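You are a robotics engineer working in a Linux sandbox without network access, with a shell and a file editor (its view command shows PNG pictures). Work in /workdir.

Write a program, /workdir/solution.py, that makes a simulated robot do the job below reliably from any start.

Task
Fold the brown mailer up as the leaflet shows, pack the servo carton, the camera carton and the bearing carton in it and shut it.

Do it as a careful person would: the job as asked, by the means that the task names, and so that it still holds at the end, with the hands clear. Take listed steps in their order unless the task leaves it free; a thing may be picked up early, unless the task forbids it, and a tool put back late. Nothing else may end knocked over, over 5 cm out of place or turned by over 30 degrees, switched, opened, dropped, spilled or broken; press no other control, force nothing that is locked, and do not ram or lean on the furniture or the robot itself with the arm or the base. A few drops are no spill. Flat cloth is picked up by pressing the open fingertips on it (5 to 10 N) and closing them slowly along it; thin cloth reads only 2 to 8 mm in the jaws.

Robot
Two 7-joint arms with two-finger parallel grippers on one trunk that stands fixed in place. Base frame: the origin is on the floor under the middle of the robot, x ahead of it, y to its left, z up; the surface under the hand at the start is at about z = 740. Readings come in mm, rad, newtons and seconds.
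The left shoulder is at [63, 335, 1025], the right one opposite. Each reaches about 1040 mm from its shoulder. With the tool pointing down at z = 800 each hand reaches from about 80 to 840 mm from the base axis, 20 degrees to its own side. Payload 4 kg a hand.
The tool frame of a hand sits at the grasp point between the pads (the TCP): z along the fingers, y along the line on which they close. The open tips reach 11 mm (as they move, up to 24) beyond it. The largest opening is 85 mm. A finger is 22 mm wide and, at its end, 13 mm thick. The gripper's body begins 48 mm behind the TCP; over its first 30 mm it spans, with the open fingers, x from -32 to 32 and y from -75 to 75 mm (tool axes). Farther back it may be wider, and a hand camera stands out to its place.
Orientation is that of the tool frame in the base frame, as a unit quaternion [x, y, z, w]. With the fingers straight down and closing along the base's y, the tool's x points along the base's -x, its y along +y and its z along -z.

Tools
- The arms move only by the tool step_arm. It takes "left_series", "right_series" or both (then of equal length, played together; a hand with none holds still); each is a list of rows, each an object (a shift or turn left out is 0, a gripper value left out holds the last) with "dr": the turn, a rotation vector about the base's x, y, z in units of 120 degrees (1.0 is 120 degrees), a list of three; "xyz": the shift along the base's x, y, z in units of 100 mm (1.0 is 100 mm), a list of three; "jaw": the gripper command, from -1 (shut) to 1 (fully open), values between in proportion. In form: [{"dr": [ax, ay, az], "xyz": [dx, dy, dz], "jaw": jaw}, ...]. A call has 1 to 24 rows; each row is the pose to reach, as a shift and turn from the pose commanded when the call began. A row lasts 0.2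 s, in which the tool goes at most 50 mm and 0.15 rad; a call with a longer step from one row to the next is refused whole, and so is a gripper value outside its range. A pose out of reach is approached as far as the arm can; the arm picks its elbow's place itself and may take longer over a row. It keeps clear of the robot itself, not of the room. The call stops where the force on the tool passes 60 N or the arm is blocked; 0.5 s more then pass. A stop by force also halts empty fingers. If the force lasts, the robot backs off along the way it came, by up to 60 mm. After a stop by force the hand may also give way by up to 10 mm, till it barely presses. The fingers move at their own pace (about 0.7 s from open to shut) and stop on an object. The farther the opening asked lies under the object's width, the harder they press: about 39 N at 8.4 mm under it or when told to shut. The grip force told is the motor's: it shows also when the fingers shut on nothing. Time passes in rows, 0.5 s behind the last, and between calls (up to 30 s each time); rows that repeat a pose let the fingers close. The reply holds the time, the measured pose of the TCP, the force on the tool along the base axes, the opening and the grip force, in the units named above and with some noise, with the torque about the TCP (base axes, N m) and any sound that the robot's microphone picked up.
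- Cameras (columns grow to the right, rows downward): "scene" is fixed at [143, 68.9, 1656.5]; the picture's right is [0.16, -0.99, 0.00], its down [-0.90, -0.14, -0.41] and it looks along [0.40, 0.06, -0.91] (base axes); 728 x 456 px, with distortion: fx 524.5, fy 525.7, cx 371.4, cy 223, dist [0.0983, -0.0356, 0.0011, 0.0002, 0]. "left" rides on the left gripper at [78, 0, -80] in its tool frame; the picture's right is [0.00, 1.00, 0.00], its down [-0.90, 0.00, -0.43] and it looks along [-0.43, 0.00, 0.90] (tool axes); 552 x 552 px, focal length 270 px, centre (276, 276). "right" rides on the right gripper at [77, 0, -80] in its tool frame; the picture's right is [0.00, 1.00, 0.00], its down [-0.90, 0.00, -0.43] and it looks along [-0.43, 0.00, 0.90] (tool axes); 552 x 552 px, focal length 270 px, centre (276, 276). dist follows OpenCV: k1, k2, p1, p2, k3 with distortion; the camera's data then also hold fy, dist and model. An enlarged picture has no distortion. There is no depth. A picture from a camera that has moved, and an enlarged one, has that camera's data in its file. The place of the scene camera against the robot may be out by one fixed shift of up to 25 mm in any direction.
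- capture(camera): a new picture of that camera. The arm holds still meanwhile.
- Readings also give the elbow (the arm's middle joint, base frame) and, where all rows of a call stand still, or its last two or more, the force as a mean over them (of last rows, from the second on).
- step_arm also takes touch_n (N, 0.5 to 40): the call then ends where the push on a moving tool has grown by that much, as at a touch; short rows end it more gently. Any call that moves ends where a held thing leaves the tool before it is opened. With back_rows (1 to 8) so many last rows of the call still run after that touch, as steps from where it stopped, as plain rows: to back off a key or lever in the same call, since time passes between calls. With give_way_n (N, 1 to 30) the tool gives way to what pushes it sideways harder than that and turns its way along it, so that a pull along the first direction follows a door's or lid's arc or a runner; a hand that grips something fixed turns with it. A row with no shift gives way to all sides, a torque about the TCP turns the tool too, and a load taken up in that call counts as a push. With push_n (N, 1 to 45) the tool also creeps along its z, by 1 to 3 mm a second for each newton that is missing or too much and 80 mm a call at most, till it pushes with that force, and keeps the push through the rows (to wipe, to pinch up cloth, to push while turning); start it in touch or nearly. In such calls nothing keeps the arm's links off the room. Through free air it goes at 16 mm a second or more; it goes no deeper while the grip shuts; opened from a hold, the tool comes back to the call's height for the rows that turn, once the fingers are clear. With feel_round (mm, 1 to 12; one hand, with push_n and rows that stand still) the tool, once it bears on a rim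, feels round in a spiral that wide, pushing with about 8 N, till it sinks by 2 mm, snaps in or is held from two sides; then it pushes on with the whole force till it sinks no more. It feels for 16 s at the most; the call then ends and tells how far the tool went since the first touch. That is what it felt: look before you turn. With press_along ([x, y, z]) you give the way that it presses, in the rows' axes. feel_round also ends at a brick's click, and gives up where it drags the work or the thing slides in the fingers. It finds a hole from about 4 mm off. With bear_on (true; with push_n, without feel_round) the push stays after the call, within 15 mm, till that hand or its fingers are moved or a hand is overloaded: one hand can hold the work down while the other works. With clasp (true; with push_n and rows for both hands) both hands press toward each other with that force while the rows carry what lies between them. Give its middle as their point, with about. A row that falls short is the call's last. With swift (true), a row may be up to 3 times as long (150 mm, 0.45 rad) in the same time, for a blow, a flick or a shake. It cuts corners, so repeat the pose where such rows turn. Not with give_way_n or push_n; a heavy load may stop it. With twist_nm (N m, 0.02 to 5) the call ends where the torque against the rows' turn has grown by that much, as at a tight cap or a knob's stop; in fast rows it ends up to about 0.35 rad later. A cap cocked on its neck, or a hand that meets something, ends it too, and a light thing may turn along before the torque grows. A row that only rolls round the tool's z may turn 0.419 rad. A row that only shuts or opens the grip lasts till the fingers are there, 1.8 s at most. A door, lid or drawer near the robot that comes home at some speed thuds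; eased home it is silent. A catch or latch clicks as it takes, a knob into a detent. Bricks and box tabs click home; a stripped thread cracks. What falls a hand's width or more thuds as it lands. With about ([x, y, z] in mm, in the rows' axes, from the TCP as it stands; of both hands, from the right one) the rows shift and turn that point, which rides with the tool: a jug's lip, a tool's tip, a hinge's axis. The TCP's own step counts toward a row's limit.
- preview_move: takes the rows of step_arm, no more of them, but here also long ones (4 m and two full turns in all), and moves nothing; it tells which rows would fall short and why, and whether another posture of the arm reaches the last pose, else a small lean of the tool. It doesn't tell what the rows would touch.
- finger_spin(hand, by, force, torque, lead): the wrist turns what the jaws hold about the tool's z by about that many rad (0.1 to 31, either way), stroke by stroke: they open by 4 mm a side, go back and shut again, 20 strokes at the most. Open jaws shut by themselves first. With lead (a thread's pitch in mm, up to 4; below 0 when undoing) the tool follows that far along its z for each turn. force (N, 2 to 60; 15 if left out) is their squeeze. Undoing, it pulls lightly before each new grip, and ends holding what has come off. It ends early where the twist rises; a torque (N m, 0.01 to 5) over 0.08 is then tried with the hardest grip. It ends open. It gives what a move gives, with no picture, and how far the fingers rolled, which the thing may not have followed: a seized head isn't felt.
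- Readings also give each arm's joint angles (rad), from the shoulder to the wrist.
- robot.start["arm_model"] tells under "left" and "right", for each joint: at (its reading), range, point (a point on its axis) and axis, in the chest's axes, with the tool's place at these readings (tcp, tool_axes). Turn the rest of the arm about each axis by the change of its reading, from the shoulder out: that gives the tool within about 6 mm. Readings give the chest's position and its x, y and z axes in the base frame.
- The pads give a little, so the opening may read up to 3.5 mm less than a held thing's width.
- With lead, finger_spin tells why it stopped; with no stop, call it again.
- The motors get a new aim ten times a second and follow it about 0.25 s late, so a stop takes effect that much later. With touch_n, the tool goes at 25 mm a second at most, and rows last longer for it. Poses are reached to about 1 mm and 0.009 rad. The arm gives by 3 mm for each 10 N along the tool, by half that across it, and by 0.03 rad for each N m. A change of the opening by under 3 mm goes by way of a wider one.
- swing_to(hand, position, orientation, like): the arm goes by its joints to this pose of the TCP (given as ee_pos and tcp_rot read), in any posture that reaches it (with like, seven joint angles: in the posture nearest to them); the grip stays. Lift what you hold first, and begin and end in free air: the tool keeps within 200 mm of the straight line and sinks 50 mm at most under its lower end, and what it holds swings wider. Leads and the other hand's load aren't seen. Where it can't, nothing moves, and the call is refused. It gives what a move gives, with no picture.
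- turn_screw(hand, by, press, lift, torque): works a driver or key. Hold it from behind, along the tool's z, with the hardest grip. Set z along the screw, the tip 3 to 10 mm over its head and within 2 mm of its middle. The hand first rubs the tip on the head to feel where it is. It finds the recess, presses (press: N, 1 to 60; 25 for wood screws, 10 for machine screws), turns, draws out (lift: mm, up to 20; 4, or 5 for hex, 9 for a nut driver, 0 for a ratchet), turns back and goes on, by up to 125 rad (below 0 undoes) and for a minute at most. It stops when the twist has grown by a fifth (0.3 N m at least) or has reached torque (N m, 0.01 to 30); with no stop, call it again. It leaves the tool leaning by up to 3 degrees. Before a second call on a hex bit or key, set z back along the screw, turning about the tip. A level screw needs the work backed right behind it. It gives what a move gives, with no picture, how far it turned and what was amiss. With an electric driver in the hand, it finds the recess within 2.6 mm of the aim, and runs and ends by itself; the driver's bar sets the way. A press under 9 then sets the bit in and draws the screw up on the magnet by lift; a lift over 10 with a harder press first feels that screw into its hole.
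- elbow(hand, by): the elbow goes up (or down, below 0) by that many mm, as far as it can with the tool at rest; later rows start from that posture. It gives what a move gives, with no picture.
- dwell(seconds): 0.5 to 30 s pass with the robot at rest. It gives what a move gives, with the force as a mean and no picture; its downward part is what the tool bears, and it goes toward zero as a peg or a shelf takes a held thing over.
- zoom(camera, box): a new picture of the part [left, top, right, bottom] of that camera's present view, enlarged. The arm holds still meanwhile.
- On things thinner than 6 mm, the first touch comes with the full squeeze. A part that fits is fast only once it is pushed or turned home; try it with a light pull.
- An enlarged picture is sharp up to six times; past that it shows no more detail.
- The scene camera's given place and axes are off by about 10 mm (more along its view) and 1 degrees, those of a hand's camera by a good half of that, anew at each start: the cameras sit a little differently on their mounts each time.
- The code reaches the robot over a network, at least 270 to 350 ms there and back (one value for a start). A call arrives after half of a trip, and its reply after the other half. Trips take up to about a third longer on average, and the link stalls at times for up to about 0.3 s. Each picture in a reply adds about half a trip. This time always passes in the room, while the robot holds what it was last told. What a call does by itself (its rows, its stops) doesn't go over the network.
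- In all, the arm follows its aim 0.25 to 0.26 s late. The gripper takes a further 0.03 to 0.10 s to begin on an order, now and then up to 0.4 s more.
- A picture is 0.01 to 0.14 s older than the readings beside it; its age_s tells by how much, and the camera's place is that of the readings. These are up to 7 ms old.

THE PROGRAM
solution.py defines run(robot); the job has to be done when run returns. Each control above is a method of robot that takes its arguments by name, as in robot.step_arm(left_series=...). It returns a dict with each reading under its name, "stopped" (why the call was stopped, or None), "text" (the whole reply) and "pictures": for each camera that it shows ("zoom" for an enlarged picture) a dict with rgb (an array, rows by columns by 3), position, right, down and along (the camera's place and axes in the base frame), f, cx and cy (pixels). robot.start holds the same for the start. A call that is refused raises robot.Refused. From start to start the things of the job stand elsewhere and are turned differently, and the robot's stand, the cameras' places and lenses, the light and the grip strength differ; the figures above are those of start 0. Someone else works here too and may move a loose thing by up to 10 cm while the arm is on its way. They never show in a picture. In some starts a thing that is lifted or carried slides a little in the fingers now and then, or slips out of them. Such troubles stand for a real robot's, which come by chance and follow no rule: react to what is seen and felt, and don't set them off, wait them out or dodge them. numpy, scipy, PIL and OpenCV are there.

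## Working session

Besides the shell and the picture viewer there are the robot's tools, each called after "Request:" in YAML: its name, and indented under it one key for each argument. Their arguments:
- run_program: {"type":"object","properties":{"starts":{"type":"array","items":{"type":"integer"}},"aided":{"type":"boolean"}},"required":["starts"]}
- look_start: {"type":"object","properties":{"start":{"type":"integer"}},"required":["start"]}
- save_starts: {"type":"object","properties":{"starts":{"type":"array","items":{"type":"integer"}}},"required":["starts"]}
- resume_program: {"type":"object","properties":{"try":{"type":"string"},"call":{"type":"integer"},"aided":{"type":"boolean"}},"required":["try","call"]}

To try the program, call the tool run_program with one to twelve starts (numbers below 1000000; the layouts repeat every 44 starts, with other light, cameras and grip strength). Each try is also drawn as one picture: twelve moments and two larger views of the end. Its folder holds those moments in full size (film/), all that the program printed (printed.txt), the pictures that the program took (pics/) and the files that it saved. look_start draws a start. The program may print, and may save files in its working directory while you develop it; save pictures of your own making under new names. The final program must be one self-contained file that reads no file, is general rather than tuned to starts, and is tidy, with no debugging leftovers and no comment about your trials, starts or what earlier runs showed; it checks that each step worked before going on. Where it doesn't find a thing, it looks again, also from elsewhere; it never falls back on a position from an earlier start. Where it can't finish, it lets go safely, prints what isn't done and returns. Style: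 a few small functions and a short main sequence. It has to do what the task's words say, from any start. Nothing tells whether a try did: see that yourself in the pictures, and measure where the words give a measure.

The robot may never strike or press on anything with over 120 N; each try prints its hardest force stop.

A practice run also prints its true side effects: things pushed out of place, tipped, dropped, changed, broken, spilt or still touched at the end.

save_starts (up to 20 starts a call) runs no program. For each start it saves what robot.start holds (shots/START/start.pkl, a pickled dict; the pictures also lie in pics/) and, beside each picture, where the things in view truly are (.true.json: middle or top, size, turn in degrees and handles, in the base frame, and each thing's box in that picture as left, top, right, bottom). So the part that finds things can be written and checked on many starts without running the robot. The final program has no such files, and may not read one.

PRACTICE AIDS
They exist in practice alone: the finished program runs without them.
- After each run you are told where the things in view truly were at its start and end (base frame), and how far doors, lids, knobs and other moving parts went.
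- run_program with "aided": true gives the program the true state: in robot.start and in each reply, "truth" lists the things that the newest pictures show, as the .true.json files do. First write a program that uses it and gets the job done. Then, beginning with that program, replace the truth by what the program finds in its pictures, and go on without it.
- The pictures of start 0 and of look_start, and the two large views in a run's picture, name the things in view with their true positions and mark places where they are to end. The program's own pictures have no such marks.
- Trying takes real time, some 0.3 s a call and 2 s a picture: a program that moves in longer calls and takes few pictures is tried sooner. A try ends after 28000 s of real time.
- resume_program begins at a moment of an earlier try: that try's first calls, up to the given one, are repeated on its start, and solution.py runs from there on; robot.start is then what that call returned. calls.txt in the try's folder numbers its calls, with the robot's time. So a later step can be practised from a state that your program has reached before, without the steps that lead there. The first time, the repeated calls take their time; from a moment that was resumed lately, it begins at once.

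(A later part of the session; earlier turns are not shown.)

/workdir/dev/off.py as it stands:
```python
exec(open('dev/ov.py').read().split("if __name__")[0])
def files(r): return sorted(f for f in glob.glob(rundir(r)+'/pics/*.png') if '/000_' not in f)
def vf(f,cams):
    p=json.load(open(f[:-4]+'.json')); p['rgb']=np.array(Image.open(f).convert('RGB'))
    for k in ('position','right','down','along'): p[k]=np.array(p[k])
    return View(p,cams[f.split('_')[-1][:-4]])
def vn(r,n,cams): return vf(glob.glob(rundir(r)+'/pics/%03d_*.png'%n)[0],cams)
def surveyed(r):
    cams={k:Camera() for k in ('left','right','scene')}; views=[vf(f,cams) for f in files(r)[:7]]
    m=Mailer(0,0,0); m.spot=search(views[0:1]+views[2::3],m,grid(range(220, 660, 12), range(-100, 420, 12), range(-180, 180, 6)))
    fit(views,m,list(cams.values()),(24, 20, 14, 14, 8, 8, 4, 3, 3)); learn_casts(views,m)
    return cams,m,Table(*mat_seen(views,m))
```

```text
truly, parts that move: brown mailer left lid wing turns from 90 (shut) to 0 (open) degrees: 0 at the start, 0 to 166.5 on the way, 91.4 at the end; brown mailer lid turns from 90 (shut) to 0 (open) degrees: -0 at the start, -3.9 to 92.4 on the way, 92.3 at the end; brown mailer left back ear turns from 90 (shut) to 0 (open) degrees: 0 at the start, -0.9 to 151.6 on the way, 89.4 at the end; brown mailer tuck flap turns from 90 (shut) to 0 (open) degrees: -0 at the start, -36.9 to 116.9 on the way, 87.2 at the end; brown mailer back wall turns from 90 (shut) to 0 (open) degrees: -0 at the start, -0.1 to 92.4 on the way, 89.7 at the end; brown mailer left outer wall turns from 90 (shut) to 0 (open) degrees: -0 at the start, -0 to 90.6 on the way, 89.6 at the end; brown mailer right lid wing turns from 90 (shut) to 0 (open) degrees: 0 at the start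, 0 to 167 on the way, 91.6 at the end; brown mailer left wall top turns from 90 (shut) to 0 (open) degrees: -0 at the start, -2.9 to 87.6 on the way, 85.2 at the end
The mailer is folded, packed and shut.

start 460: the program ran to its end; ended at 1324 s after 625 calls; force stops 1, the hardest at 60 N; side effects: none; picture: runs/082_start460/film.png
truly, at the start (base frame, mm): brown mailer middle [353.0, 103.0, 741.0], turned -56.0 degrees; servo carton middle [520.0, -96.0, 750.0], turned -19.0 degrees; brown mailer inside top [356.0, 105.0, 742.0], turned -56.0 degrees; camera carton middle [569.0, -3.0, 748.0], turned 44.0 degrees; bearing carton middle [298.0, -78.0, 748.0], turned 167.0 degrees; blue plug middle [478.0, -335.0, 745.0], turned -90.0 degrees; brown mailer left lid wing middle [432.0, 276.0, 741.0], turned to 0.0 degrees (shut 90.0, open 0.0); brown mailer lid middle [487.0, 193.0, 741.0], turned to -0.0 degrees (shut 90.0, open 0.0); brown mailer tuck flap middle [551.0, 236.0, 741.0], turned to -0.0 degrees (shut 90.0, open 0.0); brown mailer right inner wall middle [455.0, -49.0, 741.0], turned to -0.0 degrees (shut 90.0, open 0.0); brown mailer back wall middle [421.0, 148.0, 741.0], turned to -0.0 degrees (shut 90.0, open 0.0); brown mailer left back ear middle [360.0, 236.0, 741.0], turned to 0.0 degrees (shut 90.0, open 0.0); blue plug middle [478.0, -395.0, 745.0], turned -90.0 degrees; brown mailer right lid wing middle [543.0, 110.0, 741.0], turned to 0.0 degrees (shut 90.0, open 0.0); leaflet middle [735.0, 215.0, 873.0], turned -94.0 degrees; brown mailer right wall top middle [437.0, -22.0, 741.0], turned to -0.0 degrees (shut 90.0, open 0.0)
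truly, at the end (base frame, mm): brown mailer middle [470.0, 127.0, 741.0], turned -82.0 degrees; pin cap middle [360.0, 468.0, 752.0], turned 90.0 degrees; gear arm middle [360.0, 545.0, 757.0], turned -90.0 degrees; pin cap middle [295.0, 468.0, 752.0], turned 90.0 degrees; brown mailer right wall top middle [481.0, 43.0, 802.0], turned to 87.0 degrees (shut 90.0, open 0.0); claw link middle [295.0, 545.0, 757.0], turned -90.0 degrees; parts board middle [410.0, 520.0, 747.0], turned -90.0 degrees; gear cover middle [488.0, 478.0, 756.0], turned -90.0 degrees; brown mailer right front ear middle [453.0, 39.0, 770.0], turned to 89.4 degrees (shut 90.0, open 0.0); right claw finger middle [482.0, 562.0, 764.0], turned -90.0 degrees; brown mailer right lid wing middle [481.0, 51.0, 778.0], turned to 91.5 degrees (shut 90.0, open 0.0); brown mailer right outer wall middle [482.0, 41.0, 772.0], turned to 89.6 degrees (shut 90.0, open 0.0); brown mailer right inner wall middle [481.0, 47.0, 773.0], turned to 92.3 degrees (shut 90.0, open 0.0); brown mailer lid middle [470.0, 127.0, 800.0], turned to 91.3 degrees (shut 90.0, open 0.0); brown mailer front wall middle [419.0, 120.0, 771.0], turned to 89.6 degrees (shut 90.0, open 0.0); brown mailer tuck flap middle [421.0, 120.0, 771.0], turned to 88.3 degrees (shut 90.0, open 0.0)
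truly, parts that move: brown mailer left lid wing turns from 90 (shut) to 0 (open) degrees: 0 at the start, 0 to 166.5 on the way, 91.9 at the end; brown mailer lid turns from 90 (shut) to 0 (open) degrees: -0 at the start, -3.6 to 91.4 on the way, 91.3 at the end; brown mailer tuck flap turns from 90 (shut) to 0 (open) degrees: -0 at the start, -36.2 to 115.8 on the way, 88.3 at the end; brown mailer right inner wall turns from 90 (shut) to 0 (open) degrees: -0 at the start, -0 to 126.2 on the way, 92.3 at the end; brown mailer back wall turns from 90 (shut) to 0 (open) degrees: -0 at the start, -0 to 92.4 on the way, 90.8 at the end; brown mailer left back ear turns from 90 (shut) to 0 (open) degrees: 0 at the start, -0.9 to 151.6 on the way, 89.4 at the end; brown mailer right lid wing turns from 90 (shut) to 0 (open) degrees: 0 at the start, 0 to 166.2 on the way, 91.5 at the end; brown mailer right wall top turns from 90 (shut) to 0 (open) degrees: -0 at the start, -2.9 to 89.9 on the way, 87 at the end
The mailer is folded, packed and shut.

start 600: the program ran to its end; ended at 1382 s after 637 calls; force stops 1, the hardest at 60 N; side effects: none; picture: runs/082_start600/film.png
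truly, at the start (base frame, mm): brown mailer middle [341.0, 151.0, 741.0], turned -82.0 degrees; servo carton middle [405.0, -146.0, 750.0], turned -21.0 degrees; brown mailer inside top [345.0, 151.0, 742.0], turned -82.0 degrees; camera carton middle [543.0, -81.0, 748.0], turned -109.0 degrees; bearing carton middle [596.0, -161.0, 748.0], turned 108.0 degrees; blue plug middle [479.0, -385.0, 745.0], turned -90.0 degrees; blue plug middle [479.0, -445.0, 745.0], turned -90.0 degrees; brown mailer back wall middle [422.0, 162.0, 741.0], turned to -0.0 degrees (shut 90.0, open 0.0); blue lead middle [371.0, -415.0, 742.0]; brown mailer lid middle [501.0, 173.0, 741.0], turned to -0.0 degrees (shut 90.0, open 0.0); brown mailer left back ear middle [406.0, 267.0, 741.0], turned to 0.0 degrees (shut 90.0, open 0.0); brown mailer left lid wing middle [488.0, 271.0, 741.0], turned to 0.0 degrees (shut 90.0, open 0.0); brown mailer right back ear middle [435.0, 56.0, 741.0], turned to 0.0 degrees (shut 90.0, open 0.0); brown mailer right inner wall middle [366.0, -31.0, 741.0], turned to -0.0 degrees (shut 90.0, open 0.0); brown mailer right lid wing middle [515.0, 74.0, 741.0], turned to 0.0 degrees (shut 90.0, open 0.0); brown mailer left outer wall middle [325.0, 267.0, 741.0], turned to -0.0 degrees (shut 90.0, open 0.0)
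truly, at the end (base frame, mm): brown mailer middle [475.0, 141.0, 741.0], turned -80.0 degrees; gear arm middle [360.0, 495.0, 757.0], turned -90.0 degrees; pin cap middle [360.0, 418.0, 752.0], turned 90.0 degrees; claw link middle [295.0, 495.0, 757.0], turned -90.0 degrees; parts board middle [410.0, 470.0, 747.0], turned -90.0 degrees; pin cap middle [295.0, 418.0, 752.0], turned 90.0 degrees; right claw finger middle [482.0, 512.0, 764.0], turned -90.0 degrees; brown mailer right wall top middle [490.0, 58.0, 802.0], turned to 85.8 degrees (shut 90.0, open 0.0); gear cover middle [488.0, 428.0, 756.0], turned -90.0 degrees; brown mailer right front ear middle [461.0, 53.0, 770.0], turned to 89.4 degrees (shut 90.0, open 0.0); brown mailer right lid wing middle [489.0, 66.0, 778.0], turned to 90.6 degrees (shut 90.0, open 0.0); brown mailer right outer wall middle [490.0, 56.0, 772.0], turned to 89.6 degrees (shut 90.0, open 0.0); brown mailer right inner wall middle [489.0, 62.0, 773.0], turned to 93.5 degrees (shut 90.0, open 0.0); brown mailer lid middle [475.0, 141.0, 800.0], turned to 90.8 degrees (shut 90.0, open 0.0); brown mailer left wall top middle [460.0, 225.0, 802.0], turned to 84.8 degrees (shut 90.0, open 0.0); brown mailer front wall middle [424.0, 132.0, 771.0], turned to 89.2 degrees (shut 90.0, open 0.0)
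truly, parts that move: brown mailer back wall turns from 90 (shut) to 0 (open) degrees: -0 at the start, -0.1 to 92.4 on the way, 91.1 at the end; brown mailer lid turns from 90 (shut) to 0 (open) degrees: -0 at the start, -2.9 to 91.3 on the way, 90.8 at the end; brown mailer left back ear turns from 90 (shut) to 0 (open) degrees: 0 at the start, -0.9 to 143.3 on the way, 89.4 at the end; brown mailer left lid wing turns from 90 (shut) to 0 (open) degrees: 0 at the start, 0 to 163.2 on the way, 94.9 at the end; brown mailer right back ear turns from 90 (shut) to 0 (open) degrees: 0 at the start, -8 to 146.7 on the way, 89.5 at the end; brown mailer right inner wall turns from 90 (shut) to 0 (open) degrees: -0 at the start, -0 to 128.5 on the way, 93.5 at the end; brown mailer right lid wing turns from 90 (shut) to 0 (open) degrees: 0 at the start, 0 to 163.8 on the way, 90.6 at the end; brown mailer left outer wall turns from 90 (shut) to 0 (open) degrees: -0 at the start, -0 to 90.5 on the way, 89.6 at the end
put_in: the camera carton is not in the fingers
The mailer is folded, packed and shut.

start 570: the program ran to its end; ended at 1411 s after 652 calls; force stops 0; side effects: none; picture: runs/082_start570/film.png
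truly, at the start (base frame, mm): brown mailer middle [404.0, 188.0, 741.0], turned -149.0 degrees; servo carton middle [348.0, -33.0, 750.0], turned -175.0 degrees; brown mailer inside top [406.0, 185.0, 742.0], turned -149.0 degrees; camera carton middle [495.0, -200.0, 748.0], turned 40.0 degrees; bearing carton middle [624.0, -99.0, 748.0], turned -43.0 degrees; brown mailer left inner wall middle [561.0, 282.0, 741.0], turned to -0.0 degrees (shut 90.0, open 0.0); brown mailer left wall top middle [533.0, 266.0, 741.0], turned to -0.0 degrees (shut 90.0, open 0.0); brown mailer left front ear middle [454.0, 311.0, 741.0], turned to -0.0 degrees (shut 90.0, open 0.0); brown mailer left outer wall middle [505.0, 249.0, 741.0], turned to -0.0 degrees (shut 90.0, open 0.0); gear cover middle [538.0, 478.0, 756.0], turned -90.0 degrees; pin cap middle [410.0, 468.0, 752.0], turned 90.0 degrees; brown mailer left back ear middle [537.0, 174.0, 741.0], turned to 0.0 degrees (shut 90.0, open 0.0); brown mailer front wall middle [362.0, 258.0, 741.0], turned to 0.0 degrees (shut 90.0, open 0.0); brown mailer tuck flap middle [527.0, -16.0, 741.0], turned to -0.0 degrees (shut 90.0, open 0.0); parts board middle [460.0, 520.0, 747.0], turned -90.0 degrees; right claw finger middle [532.0, 562.0, 764.0], turned -90.0 degrees
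truly, at the end (base frame, mm): pin cap middle [345.0, 468.0, 752.0], turned 90.0 degrees; pin cap middle [410.0, 468.0, 752.0], turned 90.0 degrees; claw link middle [345.0, 545.0, 757.0], turned -90.0 degrees; gear arm middle [410.0, 545.0, 757.0], turned -90.0 degrees; parts board middle [460.0, 520.0, 747.0], turned -90.0 degrees; brown mailer right wall top middle [505.0, 73.0, 802.0], turned to 85.8 degrees (shut 90.0, open 0.0); gear cover middle [538.0, 478.0, 756.0], turned -90.0 degrees; brown mailer right front ear middle [477.0, 67.0, 769.0], turned to 89.5 degrees (shut 90.0, open 0.0); right claw finger middle [532.0, 562.0, 764.0], turned -90.0 degrees; brown mailer right outer wall middle [506.0, 71.0, 772.0], turned to 89.6 degrees (shut 90.0, open 0.0); brown mailer left wall top middle [466.0, 238.0, 802.0], turned to 86.8 degrees (shut 90.0, open 0.0); brown mailer right inner wall middle [504.0, 77.0, 773.0], turned to 93.5 degrees (shut 90.0, open 0.0); brown mailer right lid wing middle [508.0, 82.0, 778.0], turned to 92.1 degrees (shut 90.0, open 0.0); brown mailer left outer wall middle [465.0, 240.0, 772.0], turned to 89.5 degrees (shut 90.0, open 0.0); brown mailer left front ear middle [439.0, 231.0, 769.0], turned to 89.5 degrees (shut 90.0, open 0.0); brown mailer left inner wall middle [467.0, 234.0, 773.0], turned to 92.5 degrees (shut 90.0, open 0.0)
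truly, parts that move: brown mailer left inner wall turns from 90 (shut) to 0 (open) degrees: -0 at the start, -0 to 126.4 on the way, 92.5 at the end; brown mailer left wall top turns from 90 (shut) to 0 (open) degrees: -0 at the start, -3 to 87 on the way, 86.8 at the end; brown mailer left front ear turns from 90 (shut) to 0 (open) degrees: -0 at the start, -9.4 to 150 on the way, 89.5 at the end; brown mailer left outer wall turns from 90 (shut) to 0 (open) degrees: -0 at the start, -0.1 to 90.7 on the way, 89.5 at the end; brown mailer left back ear turns from 90 (shut) to 0 (open) degrees: 0 at the start, 0 to 150.4 on the way, 89.4 at the end; brown mailer front wall turns from 90 (shut) to 0 (open) degrees: 0 at the start, 0 to 142.9 on the way, 91.2 at the end; brown mailer tuck flap turns from 90 (shut) to 0 (open) degrees: -0 at the start, -45.9 to 110.6 on the way, 84.3 at the end; brown mailer right lid wing turns from 90 (shut) to 0 (open) degrees: 0 at the start, -2.3 to 164.9 on the way, 92.1 at the end
fold_wing: the right wing crease stands at 29 degrees
The mailer is folded, packed and shut.
```

```bash
cd /workdir; export OMP_NUM_THREADS=1 OPENBLAS_NUM_THREADS=1; cat dev/chk.py | head -30; python3 dev/chk.py 082
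```

```text
"""chk RUN: the last look into the open box and the last look at the shut box, for each start."""
import sys,glob,json,cv2,numpy as np
from PIL import Image
tiles=[]
for d in sorted(glob.glob('/workdir/runs/%s_*'%sys.argv[1]),key=lambda d:int(d.split('start')[1])):
    fs=sorted(glob.glob(d+'/pics/*_right.png')); ps=[json.load(open(f[:-4]+'.json')) for f in fs]
    over=[f for f,p in zip(fs,ps) if p['position'][2]>1040 and p['along'][1]>.2][-1]
    a=np.array(Image.open(over).convert('RGB'))[60:280,80:330]; b=cv2.resize(np.array(Image.open(fs[-1]).convert('RGB'))[60:390,0:375],(250,220),interpolation=cv2.INTER_AREA)
    t=np.hstack([a,b]).copy(); t=np.uint8(255*(t/255)**.75); cv2.putText(t,d.split('start')[1],(4,18),0,.6,(255,255,0),2); tiles.append(t)
tiles+=[tiles[0]*0]*(-len(tiles)%3)
Image.fromarray(np.vstack([np.hstack(tiles[k:k+3]) for k in range(0,len(tiles),3)])).save('/workdir/dev/s.png')
```

View /workdir/dev/s.png

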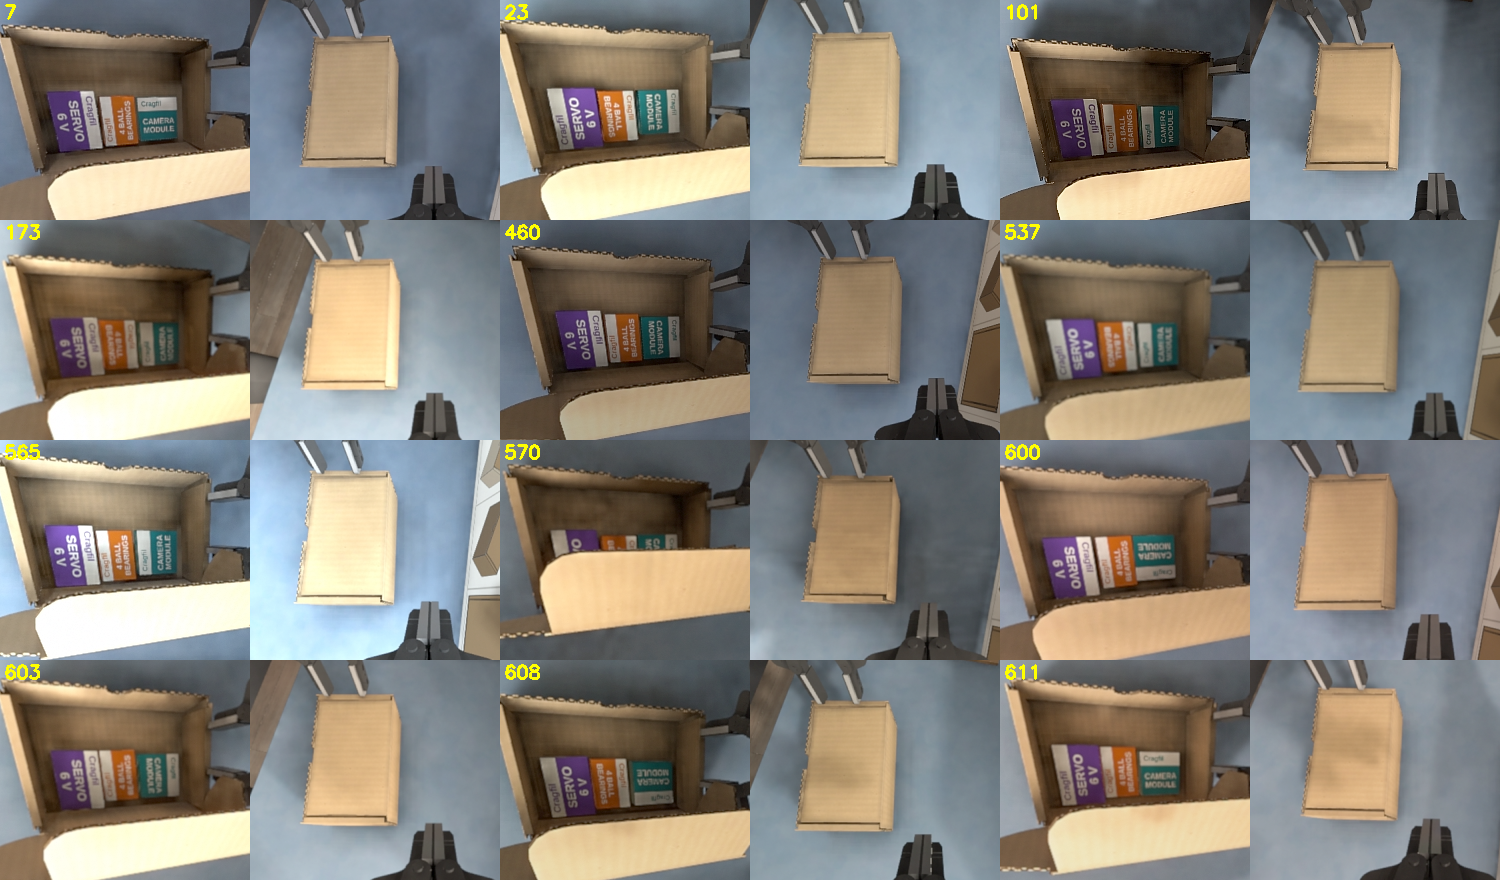

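```bash
cd /workdir; export OMP_NUM_THREADS=1 OPENBLAS_NUM_THREADS=1; cat dev/tail.py; ls runs/082_start570/pics | grep png | tail -40 | tr '\n' ' '; echo; cat dev/J; tail -5 runs/082_start570/calls.txt
```

```text
import sys,glob
from PIL import Image,ImageDraw
r=sys.argv[1].replace('_','_start'); a,b=int(sys.argv[2]),int(sys.argv[3]); fs=[f for f in sorted(glob.glob('runs/%s/pics/*.png'%r)) if a<=int(f.split('/')[-1][:3])<=b and 'scene' not in f]
w=300; S=Image.new('RGB',(w*5,w*((len(fs)+4)//5)))
for k,f in enumerate(fs):
    im=Image.open(f).convert('RGB').resize((w,w)); ImageDraw.Draw(im).text((5,5),f.split('/')[-1],fill=(255,255,0)); S.paste(im,(k%5*w,k//5*w))
S.save('dev/s.png')
440_right.png 450_right.png 453_right.png 455_right.png 465_right.png 476_right.png 478_right.png 488_right.png 492_right.png 494_right.png 505_right.png 515_right.png 520_right.png 523_right.png 531_left.png 540_left.png 541_scene.png 550_left.png 553_left.png 560_right.png 575_right.png 576_scene.png 579_left.png 586_right.png 597_right.png 598_scene.png 614_left.png 617_left.png 625_right.png 636_right.png 637_scene.png 640_left.png 645_right.png 657_right.png 658_scene.png 666_left.png 669_left.png 676_right.png 691_right.png 692_scene.png 
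#!/bin/bash
awk -F'#' -v a=$2 -v b=$3 '{split($2,x," "); if (x[1]>=a && x[1]<=b) print}' /workdir/runs/$1/joints.txt | if [ -z "$4" ]; then sed -E 's/\[ *-?[0-9]+( +-?[0-9]+){6} *\] e-?[0-9]+//g'; else cat; fi | sed -E 's/ +/ /g; s/\[ /[/g; s/step_ \| //' | cut -c1-190
648 1390.0 s step_arm
649 1391.3 s step_arm
650 1392.6 s step_arm
651 1408.2 s swing_to
652 1410.6 s step_arm
```

```bash
cd /workdir; export OMP_NUM_THREADS=1 OPENBLAS_NUM_THREADS=1; python3 dev/tail.py 082_570 520 692; python3 dev/nudge.py 2>&1 | head -3; cat dev/nudge.py | head -20
```

```text
Traceback (most recent call last):
  File "/workdir/dev/nudge.py", line 8, in <module>
    ims+=[ims[0]*0]*(-len(ims)%6)
exec(open('dev/off.py').read())
ims=[]
for R in sys.argv[1:]:
    for d in sorted(glob.glob('runs/%s_*'%R)):
        r=d[5:].replace('_start','_'); l=int(r[4:])%44
        a=np.array(Image.open(files(r)[0]).convert('L')); b=np.array(Image.open(sorted(glob.glob(d+'/film/11*'))[0]).convert('L').resize(a.shape[::-1]))
        im=np.dstack([a,b,b])[:200,130:570].copy(); im=cv2.resize(im,(250,114),interpolation=cv2.INTER_AREA); cv2.putText(im,'%s L%d'%(r,l),(2,108),0,.42,(255,255,0),1); ims.append(im)
ims+=[ims[0]*0]*(-len(ims)%6)
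Image.fromarray(np.vstack([np.hstack(ims[k:k+6]) for k in range(0,len(ims),6)])).save('dev/s.png')
```

View /workdir/dev/s.png

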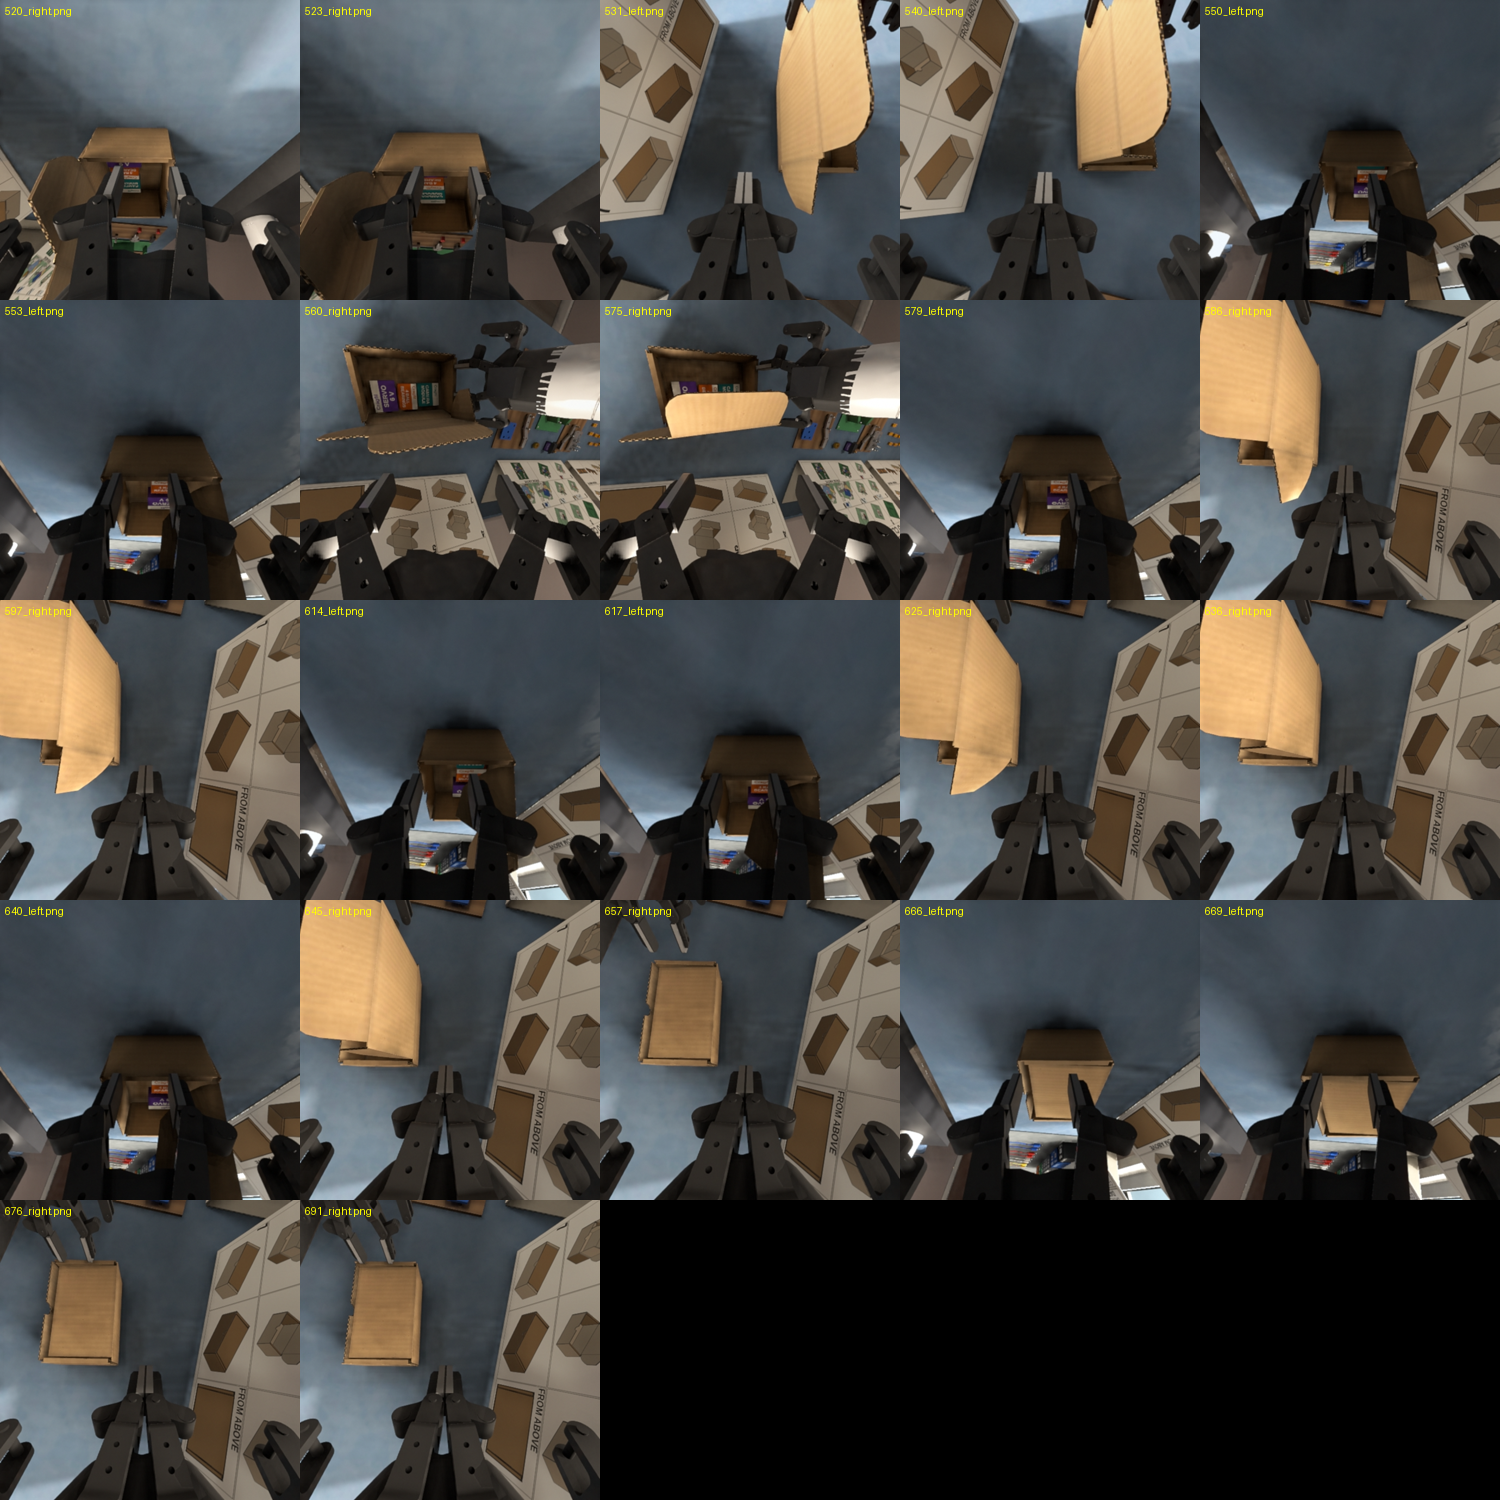

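```bash
cd /workdir; export OMP_NUM_THREADS=1 OPENBLAS_NUM_THREADS=1; for r in 075 076 077 078 079 080 081 082; do for d in runs/${r}_*; do [ -f $d/printed.txt ] && grep -v 'is folded, packed' $d/printed.txt | head -6 | cut -c1-110 | sed "s|^|${d#runs/} |"; done; done | head -60; python3 dev/nudge.py 082
```

```text
075_start101 put_in: the bearing carton is not in the fingers
075_start106 fold_wing: the left wing crease stands at 59 degrees
075_start110 put_in: the servo carton is not in the fingers
076_start132 put_in: the servo carton is not in the fingers
076_start159 make_room: the servo carton is not in the fingers
076_start159 put_in: the camera carton is not in the fingers
076_start160 shut: the lid crease stands at 76 degrees
076_start160 shut: the lid crease stands at 78 degrees
076_start160 shut: the lid crease stands at 79 degrees
076_start160 shut: the lid crease stands at 78 degrees
076_start162 make_room: the servo carton is not in the fingers
076_start163 fold_ear: the mailer has slid away
077_start135 put_in: the bearing carton is not in the fingers
077_start172 put_in: the servo carton is not in the fingers
077_start175 put_in: the bearing carton is not in the fingers
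078_start460 fold_tuck: the tuck crease stands at -6 degrees
078_start460 fold_tuck: the tuck crease stands at -9 degrees
078_start460 fold_tuck: the tuck crease stands at -3 degrees
078_start460 fold_tuck: the tuck crease stands at -3 degrees
078_start460 fold_tuck: the tuck crease stands at -6 degrees
078_start460 Not done: fold the wings and the tuck, shut the lid
078_start468 put_in: the servo carton is not in the fingers
078_start480 put_in: the bearing carton is not in the fingers
078_start483 make_room: the cartons stay in the way
078_start483 make_room: the cartons stay in the way
078_start483 make_room: the cartons stay in the way
078_start483 make_room: the cartons stay in the way
078_start483 make_room: the cartons stay in the way
078_start483 Not done: raise the front wall, raise the back wall, fold the ears in, lock the side walls, pack the servo car
079_start140 put_in: the servo carton is not in the fingers
079_start140 put_in: the servo carton is not in the fingers
079_start58 make_room: the servo carton is not in the fingers
079_start58 put_in: the servo carton is not in the fingers
080_start537 put_in: the bearing carton is not in the mailer
080_start537 put_in: the bearing carton has fallen into the mailer
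080_start537 put_in: the bearing carton is not in the mailer
080_start537 put_in: the bearing carton has fallen into the mailer
080_start537 put_in: the bearing carton is not in the mailer
080_start537 Not done: pack the bearing carton, fold the wings and the tuck, shut the lid
080_start541 fold_ear: the mailer has slid away
080_start545 fold_ear: the mailer has slid away
080_start549 put_in: the servo carton is not in the fingers
080_start549 put_in: the servo carton is not in the fingers
080_start565 make_room: the servo carton is not found
080_start565 make_room: the servo carton is not found
080_start565 make_room: the servo carton is not found
080_start565 make_room: the servo carton is not found
080_start565 make_room: the servo carton is not found
080_start565 Not done: raise the front wall, raise the back wall, fold the ears in, lock the side walls, pack the servo car
080_start570 put_in: the camera carton does not stay in its place
082_start23 put_in: the servo carton is not in the fingers
082_start570 fold_wing: the right wing crease stands at 29 degrees
082_start600 put_in: the camera carton is not in the fingers
082_start608 slide_aside: the mailer has been moved
```

View /workdir/dev/s.png

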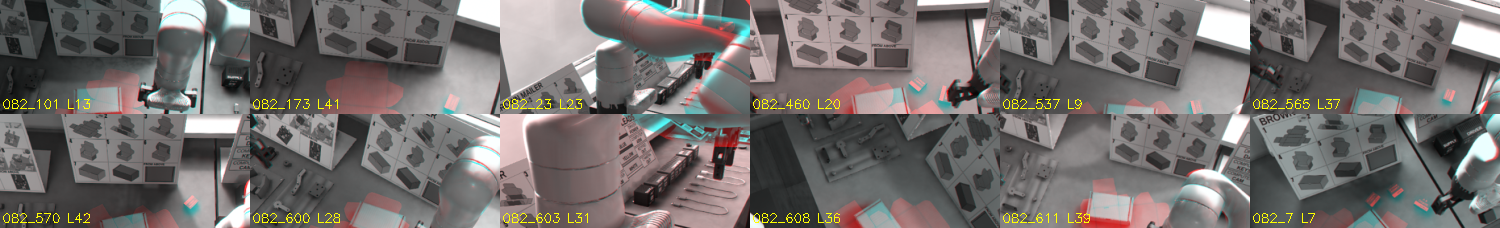

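```bash
cd /workdir; ls runs/082_start23 runs/082_start23/pics | head -12; ls runs/082_start23/pics | grep 'right.png' | awk -F_ '$1>380 && $1<500' | tr '\n' ' '; echo;  ls runs/082_start600/pics | grep 'right.png' | awk -F_ '$1>400 && $1<540' | tr '\n' ' '; python3 dev/tail.py 082_23 412 478
```

```text
runs/082_start23:
calls.txt
film
film.png
pics
printed.txt
solution.py

runs/082_start23/pics:
000_left.json
000_left.png
000_right.json
382_right.png 407_right.png 413_right.png 415_right.png 432_right.png 435_right.png 437_right.png 450_right.png 452_right.png 462_right.png 473_right.png 475_right.png 485_right.png 488_right.png 490_right.png 
401_right.png 407_right.png 409_right.png 419_right.png 429_right.png 432_right.png 442_right.png 445_right.png 447_right.png 467_right.png 469_right.png 471_right.png 481_right.png 491_right.png 494_right.png 504_right.png 508_right.png 510_right.png 513_right.png 515_right.png 526_right.png 536_right.png 
```

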